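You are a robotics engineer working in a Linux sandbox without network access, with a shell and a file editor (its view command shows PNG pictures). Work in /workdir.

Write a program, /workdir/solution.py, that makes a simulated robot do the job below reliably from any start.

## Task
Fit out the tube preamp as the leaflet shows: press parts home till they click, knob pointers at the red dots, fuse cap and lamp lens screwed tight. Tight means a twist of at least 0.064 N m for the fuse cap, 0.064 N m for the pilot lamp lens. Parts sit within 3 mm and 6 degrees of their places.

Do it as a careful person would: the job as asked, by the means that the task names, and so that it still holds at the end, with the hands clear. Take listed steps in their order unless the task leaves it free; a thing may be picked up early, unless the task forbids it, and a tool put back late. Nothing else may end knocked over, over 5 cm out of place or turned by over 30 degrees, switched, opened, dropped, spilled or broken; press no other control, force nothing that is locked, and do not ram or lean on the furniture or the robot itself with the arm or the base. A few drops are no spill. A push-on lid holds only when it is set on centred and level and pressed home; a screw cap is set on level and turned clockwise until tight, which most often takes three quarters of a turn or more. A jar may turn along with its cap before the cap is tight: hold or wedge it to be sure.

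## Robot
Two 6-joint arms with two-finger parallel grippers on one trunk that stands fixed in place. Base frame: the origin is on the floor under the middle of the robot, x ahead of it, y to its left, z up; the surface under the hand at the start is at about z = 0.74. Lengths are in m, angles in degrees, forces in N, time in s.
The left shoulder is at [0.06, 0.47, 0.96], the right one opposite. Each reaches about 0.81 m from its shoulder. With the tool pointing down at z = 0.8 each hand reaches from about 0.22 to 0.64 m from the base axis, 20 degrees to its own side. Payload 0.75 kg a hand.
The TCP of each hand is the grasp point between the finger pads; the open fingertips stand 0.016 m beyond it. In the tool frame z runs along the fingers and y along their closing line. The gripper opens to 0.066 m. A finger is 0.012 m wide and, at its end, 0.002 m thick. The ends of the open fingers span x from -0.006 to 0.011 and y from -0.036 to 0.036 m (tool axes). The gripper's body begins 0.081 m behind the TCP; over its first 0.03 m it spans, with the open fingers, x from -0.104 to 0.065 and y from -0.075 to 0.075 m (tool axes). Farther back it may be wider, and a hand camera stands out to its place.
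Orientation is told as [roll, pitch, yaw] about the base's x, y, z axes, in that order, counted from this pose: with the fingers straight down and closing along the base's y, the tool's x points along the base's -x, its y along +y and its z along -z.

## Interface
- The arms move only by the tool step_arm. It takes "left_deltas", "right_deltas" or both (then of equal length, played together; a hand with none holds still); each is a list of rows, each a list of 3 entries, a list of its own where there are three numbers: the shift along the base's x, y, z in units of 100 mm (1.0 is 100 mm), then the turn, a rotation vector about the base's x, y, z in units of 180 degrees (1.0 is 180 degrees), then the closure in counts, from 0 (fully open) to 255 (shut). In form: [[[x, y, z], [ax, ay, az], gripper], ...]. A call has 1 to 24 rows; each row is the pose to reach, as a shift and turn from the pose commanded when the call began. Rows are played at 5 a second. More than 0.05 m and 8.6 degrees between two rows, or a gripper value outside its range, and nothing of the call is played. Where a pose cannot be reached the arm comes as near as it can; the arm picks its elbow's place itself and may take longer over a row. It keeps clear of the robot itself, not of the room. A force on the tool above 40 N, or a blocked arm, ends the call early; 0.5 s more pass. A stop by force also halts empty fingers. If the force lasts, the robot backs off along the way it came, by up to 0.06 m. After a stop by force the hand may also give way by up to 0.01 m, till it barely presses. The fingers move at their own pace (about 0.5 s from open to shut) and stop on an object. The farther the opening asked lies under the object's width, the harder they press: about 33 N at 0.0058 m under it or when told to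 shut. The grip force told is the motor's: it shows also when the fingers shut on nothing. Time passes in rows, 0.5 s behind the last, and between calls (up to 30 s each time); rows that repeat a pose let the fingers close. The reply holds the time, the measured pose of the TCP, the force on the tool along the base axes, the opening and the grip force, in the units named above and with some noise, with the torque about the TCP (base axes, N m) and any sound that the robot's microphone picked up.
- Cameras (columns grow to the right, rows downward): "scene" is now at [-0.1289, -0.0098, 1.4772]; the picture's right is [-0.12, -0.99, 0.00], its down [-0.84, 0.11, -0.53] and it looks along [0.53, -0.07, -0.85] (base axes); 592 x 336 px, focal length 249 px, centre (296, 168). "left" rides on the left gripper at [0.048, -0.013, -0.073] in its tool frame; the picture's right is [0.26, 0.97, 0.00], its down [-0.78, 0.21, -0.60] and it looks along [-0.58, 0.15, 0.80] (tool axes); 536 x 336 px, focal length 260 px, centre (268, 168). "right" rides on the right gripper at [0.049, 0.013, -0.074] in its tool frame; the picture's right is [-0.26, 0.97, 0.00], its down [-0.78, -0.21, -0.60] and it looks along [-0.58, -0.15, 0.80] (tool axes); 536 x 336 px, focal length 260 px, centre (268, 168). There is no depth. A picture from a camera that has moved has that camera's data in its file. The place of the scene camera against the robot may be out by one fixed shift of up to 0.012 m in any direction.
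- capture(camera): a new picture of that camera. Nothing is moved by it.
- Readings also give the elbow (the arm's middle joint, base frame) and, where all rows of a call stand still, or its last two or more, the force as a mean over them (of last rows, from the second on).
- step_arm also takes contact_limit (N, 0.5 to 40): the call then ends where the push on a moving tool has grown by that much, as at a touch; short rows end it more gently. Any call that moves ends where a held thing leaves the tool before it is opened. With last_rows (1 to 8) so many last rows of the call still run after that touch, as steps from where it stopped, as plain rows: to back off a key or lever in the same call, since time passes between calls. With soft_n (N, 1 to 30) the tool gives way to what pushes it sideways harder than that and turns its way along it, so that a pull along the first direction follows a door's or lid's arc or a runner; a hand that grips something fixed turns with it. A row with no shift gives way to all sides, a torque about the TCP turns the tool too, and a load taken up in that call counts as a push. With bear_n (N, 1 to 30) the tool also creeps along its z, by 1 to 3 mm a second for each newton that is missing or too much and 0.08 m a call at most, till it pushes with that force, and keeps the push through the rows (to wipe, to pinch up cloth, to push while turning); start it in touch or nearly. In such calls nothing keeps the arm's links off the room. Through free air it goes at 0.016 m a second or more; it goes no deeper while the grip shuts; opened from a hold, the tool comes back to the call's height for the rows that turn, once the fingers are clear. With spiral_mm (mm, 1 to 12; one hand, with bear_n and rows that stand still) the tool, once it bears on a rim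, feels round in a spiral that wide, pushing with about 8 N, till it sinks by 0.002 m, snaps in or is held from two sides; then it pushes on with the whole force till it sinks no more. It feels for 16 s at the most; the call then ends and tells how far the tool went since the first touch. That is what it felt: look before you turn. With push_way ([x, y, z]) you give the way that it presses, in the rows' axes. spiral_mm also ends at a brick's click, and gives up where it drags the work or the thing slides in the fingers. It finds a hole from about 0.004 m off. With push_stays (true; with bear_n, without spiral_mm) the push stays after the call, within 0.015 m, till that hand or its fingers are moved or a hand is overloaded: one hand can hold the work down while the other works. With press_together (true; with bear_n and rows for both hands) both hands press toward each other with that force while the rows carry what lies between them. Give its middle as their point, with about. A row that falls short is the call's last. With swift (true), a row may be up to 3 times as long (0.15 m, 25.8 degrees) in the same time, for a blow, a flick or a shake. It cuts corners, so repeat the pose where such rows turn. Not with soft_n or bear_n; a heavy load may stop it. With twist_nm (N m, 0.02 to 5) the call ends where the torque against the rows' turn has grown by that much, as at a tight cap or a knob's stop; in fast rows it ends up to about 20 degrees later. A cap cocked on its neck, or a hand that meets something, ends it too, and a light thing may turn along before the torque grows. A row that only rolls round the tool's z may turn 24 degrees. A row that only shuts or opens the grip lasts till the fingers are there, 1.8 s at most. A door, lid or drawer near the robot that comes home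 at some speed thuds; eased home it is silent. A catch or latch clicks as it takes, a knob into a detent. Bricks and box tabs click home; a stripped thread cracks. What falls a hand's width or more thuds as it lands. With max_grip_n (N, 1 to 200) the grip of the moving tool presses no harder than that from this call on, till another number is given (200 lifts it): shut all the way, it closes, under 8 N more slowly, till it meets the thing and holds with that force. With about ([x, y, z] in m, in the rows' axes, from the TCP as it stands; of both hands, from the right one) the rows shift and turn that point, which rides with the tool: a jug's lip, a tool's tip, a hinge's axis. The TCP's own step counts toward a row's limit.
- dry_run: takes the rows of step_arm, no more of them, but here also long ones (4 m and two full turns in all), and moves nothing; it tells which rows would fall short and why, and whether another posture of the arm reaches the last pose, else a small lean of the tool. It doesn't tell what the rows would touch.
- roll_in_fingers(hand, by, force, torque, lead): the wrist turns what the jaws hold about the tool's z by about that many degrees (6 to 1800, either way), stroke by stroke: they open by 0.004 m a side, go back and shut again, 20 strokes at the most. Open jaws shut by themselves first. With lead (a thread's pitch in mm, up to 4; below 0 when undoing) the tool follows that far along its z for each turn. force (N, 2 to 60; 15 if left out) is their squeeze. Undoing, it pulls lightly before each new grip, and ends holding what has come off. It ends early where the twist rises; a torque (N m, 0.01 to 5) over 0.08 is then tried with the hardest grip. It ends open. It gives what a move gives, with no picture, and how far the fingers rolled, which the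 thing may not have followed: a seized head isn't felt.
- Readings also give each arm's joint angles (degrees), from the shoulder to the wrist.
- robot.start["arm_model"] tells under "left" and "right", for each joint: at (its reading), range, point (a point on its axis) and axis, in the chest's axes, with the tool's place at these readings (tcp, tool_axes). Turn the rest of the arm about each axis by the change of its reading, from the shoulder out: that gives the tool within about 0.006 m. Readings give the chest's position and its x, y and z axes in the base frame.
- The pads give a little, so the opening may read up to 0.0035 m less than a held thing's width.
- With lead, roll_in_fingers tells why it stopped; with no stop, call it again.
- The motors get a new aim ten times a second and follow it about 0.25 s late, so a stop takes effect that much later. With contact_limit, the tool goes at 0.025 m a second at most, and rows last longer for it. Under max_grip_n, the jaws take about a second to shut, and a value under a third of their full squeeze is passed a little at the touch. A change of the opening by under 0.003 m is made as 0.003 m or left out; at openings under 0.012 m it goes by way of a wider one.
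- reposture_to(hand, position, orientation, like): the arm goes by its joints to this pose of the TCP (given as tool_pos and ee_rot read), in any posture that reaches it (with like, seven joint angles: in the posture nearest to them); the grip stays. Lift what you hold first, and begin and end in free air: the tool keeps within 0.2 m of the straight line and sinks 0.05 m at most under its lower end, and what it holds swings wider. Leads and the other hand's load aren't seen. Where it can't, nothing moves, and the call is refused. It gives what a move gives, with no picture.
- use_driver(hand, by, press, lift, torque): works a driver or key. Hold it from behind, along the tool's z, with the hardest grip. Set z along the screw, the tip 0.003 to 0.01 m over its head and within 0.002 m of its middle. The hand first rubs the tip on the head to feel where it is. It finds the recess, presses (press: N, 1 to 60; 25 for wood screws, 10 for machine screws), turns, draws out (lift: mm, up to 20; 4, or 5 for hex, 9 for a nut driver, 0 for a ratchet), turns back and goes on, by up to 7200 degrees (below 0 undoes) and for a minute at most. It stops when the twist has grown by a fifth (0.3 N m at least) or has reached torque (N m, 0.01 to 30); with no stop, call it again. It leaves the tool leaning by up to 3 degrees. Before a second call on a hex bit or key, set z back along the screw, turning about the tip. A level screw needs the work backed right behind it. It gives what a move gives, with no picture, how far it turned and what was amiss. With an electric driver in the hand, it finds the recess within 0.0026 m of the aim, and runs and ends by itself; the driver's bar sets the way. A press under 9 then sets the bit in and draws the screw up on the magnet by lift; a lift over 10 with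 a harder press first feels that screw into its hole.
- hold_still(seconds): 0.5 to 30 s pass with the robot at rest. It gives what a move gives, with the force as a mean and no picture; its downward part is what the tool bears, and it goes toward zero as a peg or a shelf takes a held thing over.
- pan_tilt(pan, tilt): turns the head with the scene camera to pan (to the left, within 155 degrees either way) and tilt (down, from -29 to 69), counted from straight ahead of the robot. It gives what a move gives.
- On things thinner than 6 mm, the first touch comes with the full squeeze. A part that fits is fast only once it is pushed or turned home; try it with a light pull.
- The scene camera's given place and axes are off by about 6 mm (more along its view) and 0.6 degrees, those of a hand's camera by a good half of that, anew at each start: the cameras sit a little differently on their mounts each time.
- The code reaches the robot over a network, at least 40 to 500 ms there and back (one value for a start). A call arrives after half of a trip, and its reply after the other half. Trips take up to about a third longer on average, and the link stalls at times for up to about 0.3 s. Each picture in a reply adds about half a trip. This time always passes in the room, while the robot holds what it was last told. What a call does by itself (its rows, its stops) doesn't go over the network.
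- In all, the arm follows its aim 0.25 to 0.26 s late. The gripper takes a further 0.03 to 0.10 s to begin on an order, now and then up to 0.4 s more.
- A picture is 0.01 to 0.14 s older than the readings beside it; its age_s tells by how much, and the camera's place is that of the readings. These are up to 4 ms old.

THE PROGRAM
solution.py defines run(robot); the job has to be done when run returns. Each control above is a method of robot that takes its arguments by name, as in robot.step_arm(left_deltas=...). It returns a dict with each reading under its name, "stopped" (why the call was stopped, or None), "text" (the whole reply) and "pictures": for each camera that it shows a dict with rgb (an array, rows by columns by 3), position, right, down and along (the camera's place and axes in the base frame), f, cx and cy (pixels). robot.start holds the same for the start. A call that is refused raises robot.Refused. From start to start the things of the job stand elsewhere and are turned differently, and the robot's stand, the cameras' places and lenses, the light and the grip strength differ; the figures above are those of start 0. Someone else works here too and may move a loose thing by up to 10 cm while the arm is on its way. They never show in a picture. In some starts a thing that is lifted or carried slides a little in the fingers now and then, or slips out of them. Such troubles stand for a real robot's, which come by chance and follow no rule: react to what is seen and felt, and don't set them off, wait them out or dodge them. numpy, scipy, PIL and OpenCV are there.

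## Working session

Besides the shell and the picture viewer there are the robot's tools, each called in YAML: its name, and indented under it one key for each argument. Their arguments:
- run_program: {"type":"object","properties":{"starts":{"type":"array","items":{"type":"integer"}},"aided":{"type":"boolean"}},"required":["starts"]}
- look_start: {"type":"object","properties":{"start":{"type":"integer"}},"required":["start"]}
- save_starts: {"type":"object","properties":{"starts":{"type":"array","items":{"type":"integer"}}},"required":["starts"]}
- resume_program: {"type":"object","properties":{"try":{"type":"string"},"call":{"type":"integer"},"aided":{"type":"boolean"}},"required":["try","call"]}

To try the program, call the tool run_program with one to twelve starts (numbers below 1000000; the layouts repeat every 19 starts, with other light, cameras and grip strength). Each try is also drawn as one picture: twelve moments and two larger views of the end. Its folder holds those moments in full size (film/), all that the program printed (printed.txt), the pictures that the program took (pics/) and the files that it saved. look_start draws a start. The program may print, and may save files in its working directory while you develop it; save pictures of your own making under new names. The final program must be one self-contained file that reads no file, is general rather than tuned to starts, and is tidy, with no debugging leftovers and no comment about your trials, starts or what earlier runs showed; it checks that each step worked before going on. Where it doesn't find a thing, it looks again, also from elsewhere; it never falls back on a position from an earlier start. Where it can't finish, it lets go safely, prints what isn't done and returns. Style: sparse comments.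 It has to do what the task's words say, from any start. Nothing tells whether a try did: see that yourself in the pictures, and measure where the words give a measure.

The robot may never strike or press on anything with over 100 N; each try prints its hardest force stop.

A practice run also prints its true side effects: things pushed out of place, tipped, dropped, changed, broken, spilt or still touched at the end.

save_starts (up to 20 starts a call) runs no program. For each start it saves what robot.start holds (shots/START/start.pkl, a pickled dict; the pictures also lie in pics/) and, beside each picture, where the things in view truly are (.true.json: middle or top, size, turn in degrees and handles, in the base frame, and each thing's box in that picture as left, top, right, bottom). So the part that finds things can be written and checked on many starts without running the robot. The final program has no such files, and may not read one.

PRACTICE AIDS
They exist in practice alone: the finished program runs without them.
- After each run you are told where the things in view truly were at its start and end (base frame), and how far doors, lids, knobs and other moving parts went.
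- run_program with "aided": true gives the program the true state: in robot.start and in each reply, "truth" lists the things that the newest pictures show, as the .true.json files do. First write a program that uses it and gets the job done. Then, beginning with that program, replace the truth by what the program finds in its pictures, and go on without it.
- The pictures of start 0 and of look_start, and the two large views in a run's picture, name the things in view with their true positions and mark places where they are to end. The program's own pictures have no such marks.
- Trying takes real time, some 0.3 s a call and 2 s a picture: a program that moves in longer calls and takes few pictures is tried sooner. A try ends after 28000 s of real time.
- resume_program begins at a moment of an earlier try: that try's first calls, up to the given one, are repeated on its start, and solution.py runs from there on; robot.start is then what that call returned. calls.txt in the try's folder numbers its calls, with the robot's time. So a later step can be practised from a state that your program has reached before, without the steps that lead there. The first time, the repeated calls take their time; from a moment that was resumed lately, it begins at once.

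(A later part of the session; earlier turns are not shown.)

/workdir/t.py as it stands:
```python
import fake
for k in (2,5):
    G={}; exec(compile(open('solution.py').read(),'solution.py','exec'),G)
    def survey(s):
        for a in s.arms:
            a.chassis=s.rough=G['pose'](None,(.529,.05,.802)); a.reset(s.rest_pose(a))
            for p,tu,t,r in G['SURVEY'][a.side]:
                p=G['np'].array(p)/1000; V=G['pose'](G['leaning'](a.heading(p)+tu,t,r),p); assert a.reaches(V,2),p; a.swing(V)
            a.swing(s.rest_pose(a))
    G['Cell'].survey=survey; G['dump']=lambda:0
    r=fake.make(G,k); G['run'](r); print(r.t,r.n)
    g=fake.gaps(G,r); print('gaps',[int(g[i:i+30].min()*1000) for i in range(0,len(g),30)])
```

```bash
cd /workdir && ls && wc -l src/*.py exp4.py devrec.py fake.py t.py dev0.py && cat src/a_base.py src/b_see.py
```

```text
S5.pkl
T.pkl
X.pkl
X2.pkl
c1.py
c2.py
cal.pkl
design.py
dev0.py
devrec.py
exp1.py
exp2.py
exp3.py
exp4.py
f1.py
f2.py
f3.py
f4.py
fake.py
fg.py
fg2.py
kin.py
lib0.py
m1.py
m2.py
m3.py
m4.py
m5.py
mk.sh
mont.py
pics
runs
sh1.py
sh2.py
shots
solution.py
src
start0
t.py
t2.py
v
vis0.py
  131 src/a_base.py
  158 src/b_see.py
   80 src/c_fit.py
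  219 src/d_arm.py
   77 src/e_cell.py
   80 exp4.py
   59 devrec.py
   41 fake.py
   12 t.py
   37 dev0.py
  894 total
"""Fits out the tube preamp with two arms, guided by the hand cameras."""
from itertools import combinations, permutations

import cv2
import numpy as np
from scipy.spatial.transform import Rotation

MM = 0.001
DEG = np.pi / 180
UP = np.array([0.0, 0.0, 1.0])
TOOL_DOWN = np.diag([-1.0, 1.0, -1.0])


class Trouble(Exception):
    pass


# ---------------------------------------------------------------- geometry

def pose(R=None, p=(0, 0, 0)):
    T = np.eye(4)
    if R is not None:
        T[:3, :3] = R
    T[:3, 3] = p
    return T


def inv(T):
    return pose(T[:3, :3].T, -T[:3, :3].T @ T[:3, 3])


def rot(v):
    return cv2.Rodrigues(np.asarray(v, float))[0]


def rotvec(R):
    return Rotation.from_matrix(R[:3, :3]).as_rotvec()


def screw(v):
    return pose(rot(v[3:6]), v[:3])


def unscrew(T):
    return np.r_[T[:3, 3], rotvec(T)]


def apply(T, X):
    return np.asarray(X) @ T[:3, :3].T + T[:3, 3]


def norm(v):
    return np.linalg.norm(v, axis=-1)


def unit(v):
    return v / np.maximum(norm(v), 1e-12)[..., None]


def raised(T, dz):
    return pose(T[:3, :3], T[:3, 3] + UP * dz)


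def leaning(heading, tilt, roll=0.0):
    """Tool axes with the fingers leaning from straight down toward a heading (degrees)."""
    return Rotation.from_euler('ZYZ', [heading, -tilt, roll], degrees=True).as_matrix() @ TOOL_DOWN


def blend(A, B, t):
    return pose(rot(t * rotvec(B @ inv(A))) @ A[:3, :3], A[:3, 3] + t * (B[:3, 3] - A[:3, 3]))


def turn_between(a, b):
    axis = np.cross(a, b)
    return rot(unit(axis) * np.arctan2(norm(axis), a @ b))


def adjust(misfit, doubt, x=None, soft=1.0, rounds=8):
    """Robust least squares for x, which is expected within doubt of zero. Gives x and its information."""
    doubt = np.asarray(doubt, float)
    u = np.zeros(len(doubt)) if x is None else x / doubt
    for _ in range(rounds):
        error = misfit(u * doubt)
        J = np.array([misfit((u + step) * doubt) - error for step in 1e-4 * np.eye(len(u))]).T / 1e-4
        weighted = J.T / (1 + (error / soft) ** 2)
        information = weighted @ J + np.eye(len(u))
        step = np.linalg.solve(information, -weighted @ error - u)
        u = u + step
        if step @ information @ step < 0.01:
            break
    return u * doubt, information / np.outer(doubt, doubt)


class Chain:
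    """Kinematics of one arm."""
    JOINTS = [0, 1, 3, 4, 5, 6]

    def __init__(self, start, side):
        model = start['arm_model'][side]
        chest = pose(np.array(start['chest axes']).T, start['chest position'])
        self.zero = np.radians(model['at'])[self.JOINTS]
        self.limits = np.radians(model['range'])[self.JOINTS] + [DEG, -DEG]
        self.limits[2, 0] = 20 * DEG
        self.points = apply(chest, np.array(model['point'])[self.JOINTS])
        self.axes = unit(np.array(model['axis'])[self.JOINTS] @ chest[:3, :3].T)
        axes = Rotation.from_matrix(np.array(model['tool_axes']).T).as_matrix()
        self.tool = chest @ pose(axes, model['tcp'])

    def forward(self, q, jacobian=False):
        T, points, axes = np.eye(4), [], []
        for point, axis, angle in zip(self.points, self.axes, q - self.zero):
            points.append(T[:3, :3] @ point + T[:3, 3])
            axes.append(T[:3, :3] @ axis)
            R = rot(axis * angle)
            T = T @ pose(R, point - R @ point)
        T = T @ self.tool
        if not jacobian:
            return T
        return T, np.vstack([np.cross(axes, T[:3, 3] - np.array(points)).T, np.array(axes).T])

    def inverse(self, goal, q, limited=True):
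        for _ in range(40):
            T, J = self.forward(q, True)
            error = np.r_[goal[:3, 3] - T[:3, 3], rotvec(goal @ inv(T))]
            if np.abs(error).max() < 2e-6:
                return q
            step = np.linalg.solve(J.T @ J + 1e-6 * np.eye(6), J.T @ error)
            q = q + step * min(1.0, 0.35 / np.abs(step).max())
            if limited:
                q = np.clip(q, *self.limits.T)
        return None


# ---------------------------------------------------------------- pictures

class Shot:
    """A picture with the pose of its camera in the frame of the chassis."""

    def __init__(self, picture, camera):
        self.rgb = np.asarray(picture['rgb'], np.float32)
        self.focal = picture['f']
        self.centre = np.array([picture['cx'], picture['cy']]) - 0.5
        self.size = np.array(self.rgb.shape[1::-1])
        self.camera = camera
        self.free = np.ones(self.rgb.shape[:2], np.float32)
        self.blurs = {}

    def project(self, X, camera=None):
        camera = self.camera if camera is None else camera
        Y = (X - camera[:3, 3]) @ camera[:3, :3]
        return Y[..., :2] / np.maximum(Y[..., 2:], MM) * self.focal + self.centre

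    def ground(self, uv, z=0.0):
        rays = np.c_[(uv - self.centre) / self.focal, np.ones(len(uv))] @ self.camera[:3, :3].T
        return self.camera[:3, 3] + rays * (z - self.camera[2, 3]) / np.minimum(rays[:, 2:], -1e-3)

    def blurred(self, sigma):
        if sigma not in self.blurs:
            self.blurs[sigma] = cv2.GaussianBlur(self.rgb, (0, 0), sigma)
        return self.blurs[sigma]

    def sample(self, uv, image=None, how=cv2.INTER_CUBIC):
        image = self.rgb if image is None else image
        flat = uv.reshape(-1, 2).astype(np.float32)
        grid = np.resize(flat, (len(flat) // 256 + 1, 256, 2))
        values = cv2.remap(image, grid, None, how, borderMode=cv2.BORDER_REPLICATE)
        return values.reshape(-1, *image.shape[2:])[:len(flat)].reshape(uv.shape[:-1] + image.shape[2:])

    def shows(self, uv, margin=1.0):
        inside = ((uv > margin) & (uv < self.size - 1 - margin)).all(-1)
        return inside & (self.sample(uv, self.free, cv2.INTER_NEAREST) > 0)


def camera_pose(picture):
    axes = np.c_[picture['right'], picture['down'], picture['along']]
    return pose(Rotation.from_matrix(axes).as_matrix(), picture['position'])


# The chassis frame has its origin in the middle of the top plate, x away from the robot.
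# Printed marks as x, y and half sizes: four red dots, the dial ticks, then the words.
SHAFTS = (128, 78, 20, -30)
MARKS = MM * np.array(
    [(-40.5, y, 2.8, 2.8) for y in SHAFTS]
    + [(-62 + 20 * np.cos(a * DEG), y + 20 * np.sin(a * DEG), 1.1, 1.1)
       for y in SHAFTS for a in (45, 90, 135, -45, -90, -135)]
    + [(35.29, 116.87, 2.7, 14), (35.29, 51.98, 2.7, 14), (35.35, -21.41, 2.5, 17.1),
       (-19.86, 128.59, 2.9, 4.9), (-19.84, 78.42, 2.9, 4.9), (-19.67, 28.13, 2.9, 4.9),
       (-19.82, -21.88, 2.9, 4.9), (-85.42, 129.05, 2.9, 13.2), (-85.62, 79.77, 2.9, 16.4),
       (-85.35, 20.88, 2.9, 13.1), (-85.6, -28.8, 2.9, 16.4), (-85.09, -83.21, 2.9, 14.7),
       (-85.52, -129.98, 2.9, 16.9)])
MARK_POINTS = np.c_[MARKS[:, :2], np.zeros(len(MARKS))]
DOTS = 28


def mark_centre(shot, camera, mark):
    """Where the ink of a printed mark is centred in the picture, if it stands free."""
    middle = np.r_[mark[:2], 0]
    pixel = norm(middle - camera[:3, 3]) / shot.focal
    pad, step = max(2.2 * MM, 2.5 * pixel), min(0.6 * pixel, 0.4 * MM)
    x, y = np.meshgrid(*[np.linspace(-h - pad, h + pad, int(2 * (h + pad) / step) + 1) for h in mark[2:]])
    X = np.stack([x, y, 0 * x], -1) + middle
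    uv = shot.project(X, camera)
    if not shot.shows(uv).all():
        return None
    green = shot.sample(uv)[..., 1]
    border = np.ones(green.shape, bool)
    border[1:-1, 1:-1] = False
    plane = np.stack([0 * x + 1, x, y], -1)
    paint = plane @ np.linalg.lstsq(plane[border], green[border], rcond=None)[0]
    if paint.min() < 50:
        return None
    ink = 1 - green / paint
    if ink.max() < 0.15 or np.abs(ink[border]).max() > 0.3 * ink.max() + 0.02:
        return None
    weight = np.maximum(ink - 0.15 * ink.max(), 0)
    return shot.project((X * weight[..., None]).sum((0, 1)) / weight.sum(), camera)


def fit_camera(shot, camera, X, uv, doubt, soft=2.0):
    """Camera pose that brings X onto uv, and its information matrix."""
    v, information = adjust(lambda v: (shot.project(X, shot.camera @ screw(v)) - uv).ravel() / 0.25,
                            np.repeat(doubt, 3), unscrew(inv(shot.camera) @ camera), soft)
    return shot.camera @ screw(v), information


def match_marks(shot, camera, doubt):
    """Number of marks that agree with the refined camera pose, that pose, its information."""
    for _ in range(2):
        centres = [mark_centre(shot, camera, mark) for mark in MARKS]
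        seen = [k for k, centre in enumerate(centres) if centre is not None]
        if len(seen) < 3:
            return 0, camera, None
        uv = np.array([centres[k] for k in seen])
        camera, information = fit_camera(shot, camera, MARK_POINTS[seen], uv, doubt)
    return int((norm(shot.project(MARK_POINTS[seen], camera) - uv) < 0.7).sum()), camera, information


def find_marks(shot):
    """As match_marks, for a camera whose pose is known only roughly."""
    doubt = (0.02, 0.15)
    green = shot.rgb[..., 1]
    paint = cv2.morphologyEx(green, cv2.MORPH_CLOSE, np.ones((21, 21), np.uint8))
    inked = (green < 0.78 * paint) & (paint > 110)
    count, labels, stats, uv = cv2.connectedComponentsWithStats(inked.astype(np.uint8))
    r, g, b = (np.bincount(labels.ravel(), shot.rgb[..., k].ravel(), count) for k in range(3))
    small = stats[:, 2:4].max(1) < 22
    uv, red = uv[small], ((r > 1.5 * g) & (r > 1.5 * b) & (stats[:, 4] > 4))[small]
    spots = shot.ground(uv)[:, :2] @ [1, 1j]
    dots = MARKS[:DOTS, :2] @ [1, 1j]
    unlike = (np.arange(DOTS) < 4)[:, None] != red
    guesses = []
    for i, j in permutations(np.nonzero(red & (abs(spots) < 0.35))[0], 2):
        for a, c in combinations(range(4), 2):
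            k = (spots[i] - spots[j]) / (dots[a] - dots[c])
            if 0.7 < abs(k) < 1.4 and abs(np.angle(k)) < 0.4:
                gaps = abs((spots[i] + k * (dots - dots[a]))[:, None] - spots) + unlike
                votes = np.maximum(0, 1 - (gaps.min(1) / (7 * MM)) ** 2).sum()
                guesses.append((votes, gaps.argmin(1), gaps.min(1) < 6 * MM))
    found = [(0, shot.camera, None)]
    for _, nearest, good in sorted(guesses, key=lambda guess: -guess[0])[:4]:
        camera = shot.camera
        for soft, tolerance in ((200, 8), (12, 5), (6, 3), (3, 1.5)):
            if good.sum() >= 5:
                camera, _ = fit_camera(shot, camera, MARK_POINTS[:DOTS][good], uv[nearest[good]], doubt, soft)
                gaps = norm(shot.project(MARK_POINTS[:DOTS], camera)[:, None] - uv) + 99 * unlike
                nearest, good = gaps.argmin(1), gaps.min(1) < tolerance
        found.append(match_marks(shot, camera, doubt))
    return max(found, key=lambda match: match[0])


def find_chassis(picture, height):
    """Rough pose of the chassis in the base frame, from its mint top and cream panel."""
    shot, cell = Shot(picture, camera_pose(picture)), 4 * MM
    xs, ys = np.arange(0.15, 0.95, cell), np.arange(-0.55, 0.55, cell)
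    x, y = np.meshgrid(xs, ys, indexing='ij')
    r, g, b = np.moveaxis(shot.sample(shot.project(np.stack([x, y, 0 * x + height], -1))), -1, 0)
    plan = np.dstack([np.minimum(g, 1.25 * b) / 200, np.clip(4 * (g - r) / (g + 40), -0.6, 0.6)])
    x, y = np.meshgrid(np.arange(-35, 36) * cell, np.arange(-50, 51) * cell, indexing='ij')
    best = (0.0, None)
    for yaw in np.radians(np.arange(-30, 31, 2)):
        u, v = (x * np.cos(yaw) + y * np.sin(yaw)) / MM, (y * np.cos(yaw) - x * np.sin(yaw)) / MM
        model = np.zeros(u.shape + (2,), np.float32) + np.float32([0.45, 0.0])
        model[(abs(u) < 95) & (abs(v) < 160)] = 0.8, 0.45
        model[(abs(u + 61) < 30) & (abs(v) < 156)] = 1.1, -0.05
        model[(abs(u - 62) < 38) & (abs(v + 110) < 40)] = 0.25, 0.0
        _, score, _, (j, i) = cv2.minMaxLoc(cv2.matchTemplate(np.float32(plan), model, cv2.TM_CCOEFF_NORMED))
        if score > best[0]:
            best = (score, pose(rot(UP * yaw), (xs[i + 35], ys[j + 50], height)))
    return best
```

```bash
cd /workdir && cat src/c_fit.py src/d_arm.py
```

```text
# ---------------------------------------------------------------- outlines of round things

class Shape:
    """The visible lines of a solid of revolution, in mm above its foot.

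    Walls are (z0, r0, z1, r1); rims are (z, r, halves) with 'n' for the near half, 'f' for the far one.
    """
    SAMPLES = 4

    def __init__(self, walls, rims):
        self.walls, self.rims = walls, rims

    def lines(self, eye):
        """Points and tangents, in short runs, for each place of the camera in the solid's frame."""
        reach, bearing, height = norm(eye[:, :2])[:, None], np.arctan2(eye[:, 1:2], eye[:, :1]), eye[:, 2:]
        points, tangents = [], []

        def add(angle, r, z, *way):
            c, s = np.cos(angle), np.sin(angle)
            along, out, up = way
            points.append(np.stack(np.broadcast_arrays(r * c, r * s, z), -1))
            tangents.append(np.stack(np.broadcast_arrays(out * c - along * s, out * s + along * c, up + 0 * z), -1))

        def spread(runs):
            return (np.arange(runs * self.SAMPLES) + 0.5) / (runs * self.SAMPLES)

        for z0, r0, z1, r1 in np.reshape(self.walls, (-1, 4)) * MM:
            slope, t = (r1 - r0) / (z1 - z0), spread(max(1, round(np.hypot(z1 - z0, r1 - r0) / (7 * MM))))
            half = np.arccos(np.clip((r0 + slope * (height - z0)) / reach, -1, 1))
            for side in (-1, 1):
                add(bearing + side * half, r0 + t * (r1 - r0), z0 + t * (z1 - z0), 0, slope, 1)
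        for z, r, halves in self.rims:
            half, t = np.arccos(np.clip(r * MM / reach, 0, 0.5)), 2 * spread(4) - 1
            for letter, angles in (('n', 0.9 * half * t), ('f', np.pi + (np.pi - half) * t)):
                if letter in halves:
                    add(bearing + angles, r * MM, z * MM, 1, 0, 0)
        shape = (len(eye), -1, self.SAMPLES, 3)
        return np.concatenate(points, 1).reshape(shape), np.concatenate(tangents, 1).reshape(shape)

    def drawn(self, shot, poses):
        """Own points, pixels and unit normals of the lines for each of the poses."""
        R, p = poses[:, :3, :3], poses[:, :3, 3]
        own, tangents = self.lines(np.einsum('hji,hj->hi', R, shot.camera[:3, 3] - p))
        turned = R.transpose(0, 2, 1)[:, None]
        X = own @ turned + p[:, None, None]
        uv = shot.project(X)
        way = unit(shot.project(X + 0.1 * MM * tangents @ turned) - uv)
        return own, uv, way[..., ::-1] * [1, -1]


def outline_scores(shot, shape, poses, blur):
    """How well the picture's edges run along the lines (summed over runs), and how many runs are in view."""
    image, scores, counts = shot.blurred(blur), [], []
    for first in range(0, len(poses), 500):
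        _, uv, normal = shape.drawn(shot, poses[first:first + 500])

        def change(way):
            ahead, behind = (shot.sample(uv + s * blur * way, image, cv2.INTER_LINEAR) for s in (1, -1))
            return norm((ahead - behind).mean(2))

        across, along = change(normal), change(normal[..., ::-1] * [1, -1])
        seen = shot.shows(uv).all(2)
        scores.append((seen * (across - along) / (across + along + 12)).sum(1))
        counts.append(seen.sum(1))
    return np.concatenate(scores), np.concatenate(counts)


def nearest_edges(shot, uv, normal, reach):
    """For each run, the offset along its normal to the clearest edge nearby, and that edge's contrast."""
    steps = np.arange(-reach - 1, reach + 1.01, 0.25)
    profile = shot.sample(uv[:, :, None] + steps[:, None] * normal[:, :, None], shot.blurred(0.5)).mean(1)
    slope, steps = norm(profile[:, 4:] - profile[:, :-4]), steps[2:-2]
    peak = (slope[:, 1:-1] >= slope[:, :-2]) & (slope[:, 1:-1] > slope[:, 2:])
    merit = peak * slope[:, 1:-1] / (slope[:, 1:-1] + 30) * np.exp(-(steps[1:-1] / reach) ** 2)
    best = merit.argmax(1) + 1
    a, b, c = (slope[np.arange(len(best)), best + k] for k in (-1, 0, 1))
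    shift = np.clip(0.5 * (a - c) / np.minimum(a - 2 * b + c, -1e-6), -1, 1)
    return steps[best] + 0.25 * shift, b * (merit.max(1) > 0) * shot.shows(uv).all(1)


# ---------------------------------------------------------------- arms

OPEN = 0.066
PLAY = np.radians([0.08, 0.72, 0.3, 0.15, 0.22, 0.15])     # half the friction band of each joint
STIFFNESS = np.array([135.0, 230.0, 230.0, 30.0, 80.0, 16.0])
# Corners of a finger from its pad's middle line, a little on the large side.
FINGER = MM * np.array([(6.5, 0, 17.5), (-6.5, 0, 17.5), (6.5, 3, 17.5), (-6.5, 3, 17.5), (14, 0, -20),
                        (15, 21, -20), (-14, 0, -20), (-15, 21, -20), (21, 0, -42), (28, 45, -42),
                        (-22, 0, -50), (-26, 35, -50)])
FINGER_EDGES = MM * np.array([((-2.5, 0, 16.4), (2.5, 0, 16.4), (1, 0, 0)),
                              ((-11.4, 0, -15.6), (-5.4, 0, 14.4), (0.2, 0, 1)),
                              ((5.4, 2.0, 14.4), (9.4, 11.0, -5.6), (0.2, 0.45, -1))])


class Arm:
    """One arm. Poses are in the chassis frame, and the joints' friction is led by the command."""

    def __init__(self, robot, side, chassis):
        self.robot, self.side, self.chassis = robot, side, chassis
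        self.sign = 1 if side == 'left' else -1
        self.chain = Chain(robot.start, side)
        self.offsets, self.drag = np.zeros(6), np.zeros(6)
        self.trim = np.radians([0, -1.1, -0.5, 0, -0.1, 0])
        self.opening, self.fixes, self.heard = OPEN, [], ''
        self.note(robot.start)
        self.aim = self.q
        self.given_mount = inv(self.chain.forward(self.q)) @ camera_pose(robot.start['pictures'][side])
        self.mount, self.jaw = self.given_mount, np.eye(4)

    def note(self, reply):
        def reading(name):
            return np.array(reply[f'{self.side}_{name}'])

        axes = Rotation.from_euler('xyz', reading('ee_rot'), degrees=True).as_matrix() @ TOOL_DOWN
        joints = np.radians(reading('joint angles'))[Chain.JOINTS]
        finer = self.chain.inverse(pose(axes, reading('tool_pos')), joints, limited=False)
        self.q = joints if finer is None else finer
        self.width, self.force = float(reading('width')), reading('contact_force')
        self.torque, self.stopped = reading('torque'), reply.get('stopped')
        self.heard += ' '.join(line for line in reply['text'].split('\n') if line.split(':')[0] not in reply)

    def at(self, q):
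        return inv(self.chassis) @ self.chain.forward(q + self.offsets) @ self.jaw

    @property
    def tool(self):
        return self.at(self.q)

    def heading(self, point):
        """Direction from the shoulder to a point, in degrees."""
        way = point[:2] - apply(inv(self.chassis), self.chain.points[0])[:2]
        return np.arctan2(way[1], way[0]) / DEG

    def solve(self, goal, near=None):
        if near is None:
            heading = self.heading(goal[:3, 3])
            twist = rotvec(leaning(heading, 0).T @ goal[:3, :3])[2] / DEG
            near = np.radians([-self.sign * heading, 20, 80, 0, 60, -self.sign * twist])
        q = self.chain.inverse(self.chassis @ goal @ inv(self.jaw), near + self.offsets)
        return None if q is None else q - self.offsets

    def reaches(self, goal, spare=8):
        q = self.solve(goal)
        return q is not None and q[2] > self.chain.limits[2, 0] + spare * DEG

    def send(self, aims, **options):
        grip = round(255 * (1 - self.opening / OPEN))
        for first in range(0, len(aims), 24):
            origin, batch = self.chain.forward(self.aim), aims[first:first + 24]
            rows = [[((T - origin)[:3, 3] * 10).tolist(), (rotvec(T @ inv(origin)) / np.pi).tolist(), grip]
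                    for T in map(self.chain.forward, batch)]
            self.note(self.robot.step_arm(**{self.side + '_deltas': rows}, **options))
            self.aim = self.q if self.stopped else batch[-1]
            if self.stopped:
                return False
        return True

    def bridge(self, aims):
        """The aims, with as many between them as the limits on a row ask for."""
        rows = [self.aim]
        for aim in aims:
            A, B = self.chain.forward(rows[-1]), self.chain.forward(aim)
            parts = max(norm((B - A)[:3, 3]) / 0.045, norm(rotvec(B @ inv(A))) / (7.8 * DEG))
            rows += list(np.linspace(rows[-1], aim, int(parts) + 2)[1:])
        return rows[1:]

    def follow(self, path, free=True, steady=False, **options):
        """Goes through the joint readings of the path. A steady shoulder is not led back."""
        aims, q, turned_at = [], self.q, self.q
        for target in path:
            drag = np.where(np.abs(target - q) > 0.02 * DEG, np.sign(target - q), self.drag)
            drag[1] = 1 if steady else drag[1]
            turned_at, self.drag, q = np.where(drag == self.drag, turned_at, q), drag, target
            aims.append(target + self.trim + PLAY * self.drag)
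        done = self.send(self.bridge(aims), **options)
        if done and free:
            short = q - self.q
            telling = ((self.q - turned_at) * self.drag > 0.1 * DEG) | (short * self.drag > 0)
            self.trim = self.trim + short * telling
        return done

    def line(self, goal, stride=15 * MM, free=True, **options):
        """Straight move that slows down at its end."""
        start, q, path = self.tool, self.q, []
        length = max(norm((goal - start)[:3, 3]), 0.12 * norm(rotvec(goal @ inv(start))))
        steps = list(np.linspace(0, 1, int(length / stride) + 2)[1:-1])
        if min(length, stride) > 5 * MM:
            steps.append(1 - 0.25 / (len(steps) + 1))
        for t in steps + [1.0]:
            q = self.solve(blend(start, goal, t), q)
            if q is None:
                raise Trouble(f'out of reach for the {self.side} arm')
            path.append(q)
        return self.follow(path, free, **options)

    def swing(self, *goals):
        """Quick move through free air, by the joints."""
        q, path = self.q, []
        for goal in goals:
            target = self.solve(goal)
            if target is None:
                raise Trouble(f'out of reach for the {self.side} arm')
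            A, B = self.at(q), self.at(target)
            rows = max(norm((B - A)[:3, 3]) / 0.035, np.abs(target - q).max() / (7 * DEG))
            path += list(np.linspace(q, target, int(rows) + 2)[1:])
            q = target
        before = path[-2] if len(path) > 1 else self.q
        return self.follow(path[:-1] + [q + (before - q) * t for t in (0.4, 0.1, 0.0)])

    def descend(self, goal, tolerance=0.7 * MM):
        """Comes down onto a pose in ever shorter steps, each of which makes up for the last."""
        for height in MM * np.array([12, 7, 4, 2, 0.7, 0, -0.3, -0.6, -0.9]):
            error = (self.tool - goal)[:3, 3]
            if error[2] < 1.2 * MM and norm(error[:2]) < tolerance:
                break
            if error[2] > height + MM or height < MM:
                self.line(raised(goal, height), 8 * MM, steady=True)

    def reset(self, goal):
        """Joint move of the robot's own, which also makes the commanded pose known."""
        target = self.solve(goal)
        self.drag = np.sign(target - self.q)
        self.aim = target + self.trim + PLAY * self.drag
        T = self.chain.forward(self.aim)
        angles = Rotation.from_matrix(T[:3, :3] @ TOOL_DOWN).as_euler('xyz', degrees=True)
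        self.note(self.robot.reposture_to(hand=self.side, position=T[:3, 3].tolist(), orientation=angles.tolist(),
                                          like=np.degrees(np.insert(self.aim, 2, 0)).tolist()))

    def jaws(self, opening, rows=2, **options):
        self.opening = opening
        self.send([self.aim] * rows, **options)

    def lean(self, force, point):
        """Change of the joint aims that makes the tool push with this force at this point."""
        T, J = self.chain.forward(self.q + self.offsets, True)
        force = self.chassis[:3, :3] @ force
        return J.T @ np.r_[force, np.cross(apply(self.chassis, point) - T[:3, 3], force)] / STIFFNESS

    def look(self):
        shot = Shot(self.robot.capture(camera=self.side)['pictures'][self.side], self.tool @ self.mount)
        for side in (-1, 1):
            corners = (FINGER + [0, self.width / 2, 0]) * [1, side, 1]
            outline = cv2.convexHull(np.int32(shot.project(corners, self.mount)))
            cv2.fillConvexPoly(shot.free, outline, 0.0)
        return shot

    def find_fingers(self, shots):
        """Moves the tool frame to the middle of the fingertips, as the camera shows them."""
        shot = shots[0]
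        shot.rgb, shot.blurs, shot.camera = np.max([s.rgb for s in shots], 0), {}, self.mount
        shot.free = np.ones_like(shot.free)
        t = (np.arange(16).reshape(4, 4, 1) + 0.5) / 16
        runs = [((a + t * (b - a) + [0, OPEN / 2, 0]) * [1, side, 1], (0 * t + way) * [side, 1, side])
                for side in (-1, 1) for a, b, way in FINGER_EDGES]
        points, tangents = map(np.concatenate, zip(*runs))

        def drawn(shift):
            uv = shot.project(points + shift)
            return uv, unit(shot.project(points + shift + 0.1 * tangents) - uv)[..., ::-1] * [1, -1]

        usual = np.array([3.3 * MM, 0, 0])
        shifts = usual + MM * np.mgrid[-6:6.1:1.5, -6:6.1:1.5, -9:9.1:1.5].reshape(3, -1).T
        uv, normal = drawn(shifts[:, None, None])
        light = np.log(shot.blurred(1.5).max(2) + 20)
        contrast = (shot.sample(uv + 3 * normal, light) - shot.sample(uv - 3 * normal, light)).mean(2)
        shift = shifts[np.abs(np.tanh(contrast).mean(1)).argmax()]
        for reach in (5, 3, 2):
            uv, normal = drawn(shift)
            offset, _ = nearest_edges(shot, uv, normal, reach)
            shift = usual + adjust(lambda v: (((drawn(usual + v)[0] - uv) * normal).sum(2).mean(1) - offset) / 0.5,
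                                   [3 * MM] * 3, shift - usual)[0]
        self.jaw = pose(None, shift)
        self.mount, self.given_mount = inv(self.jaw) @ self.mount, inv(self.jaw) @ self.given_mount

    def keep_fix(self, camera, information):
        """Stores where the marks show the camera to be at the present joint readings."""
        scatter = np.linalg.inv(information) + np.diag(np.repeat([0.3 * MM, 0.1 * DEG], 3) ** 2)
        self.fixes.append((self.q, camera, np.linalg.cholesky(np.linalg.inv(scatter)).T))


def calibrate(arms, rough):
    """Fits the joint offsets, the camera mounts and the chassis pose to all camera fixes."""
    prior = np.r_[[0.015, 0.015, 0.004, 0.05], ([0.06] * 6 + [0.004] * 3 + [0.008] * 3) * len(arms)]

    def adopt(v):
        chassis = pose(rot(UP * v[3]) @ rough[:3, :3], rough[:3, 3] + v[:3])
        for arm, own in zip(arms, v[4:].reshape(-1, 12)):
            arm.chassis, arm.offsets, arm.mount = chassis, own[:6], arm.given_mount @ screw(own[6:])

    def misfit(v):
        adopt(v)
        return np.concatenate([weight @ unscrew(inv(camera) @ arm.at(q) @ arm.mount)
                               for arm in arms for q, camera, weight in arm.fixes])

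    v, _ = adjust(misfit, prior, soft=1000, rounds=3)
    v, _ = adjust(misfit, prior, v, soft=4)
    return np.sqrt(np.mean(misfit(v) ** 2))
```

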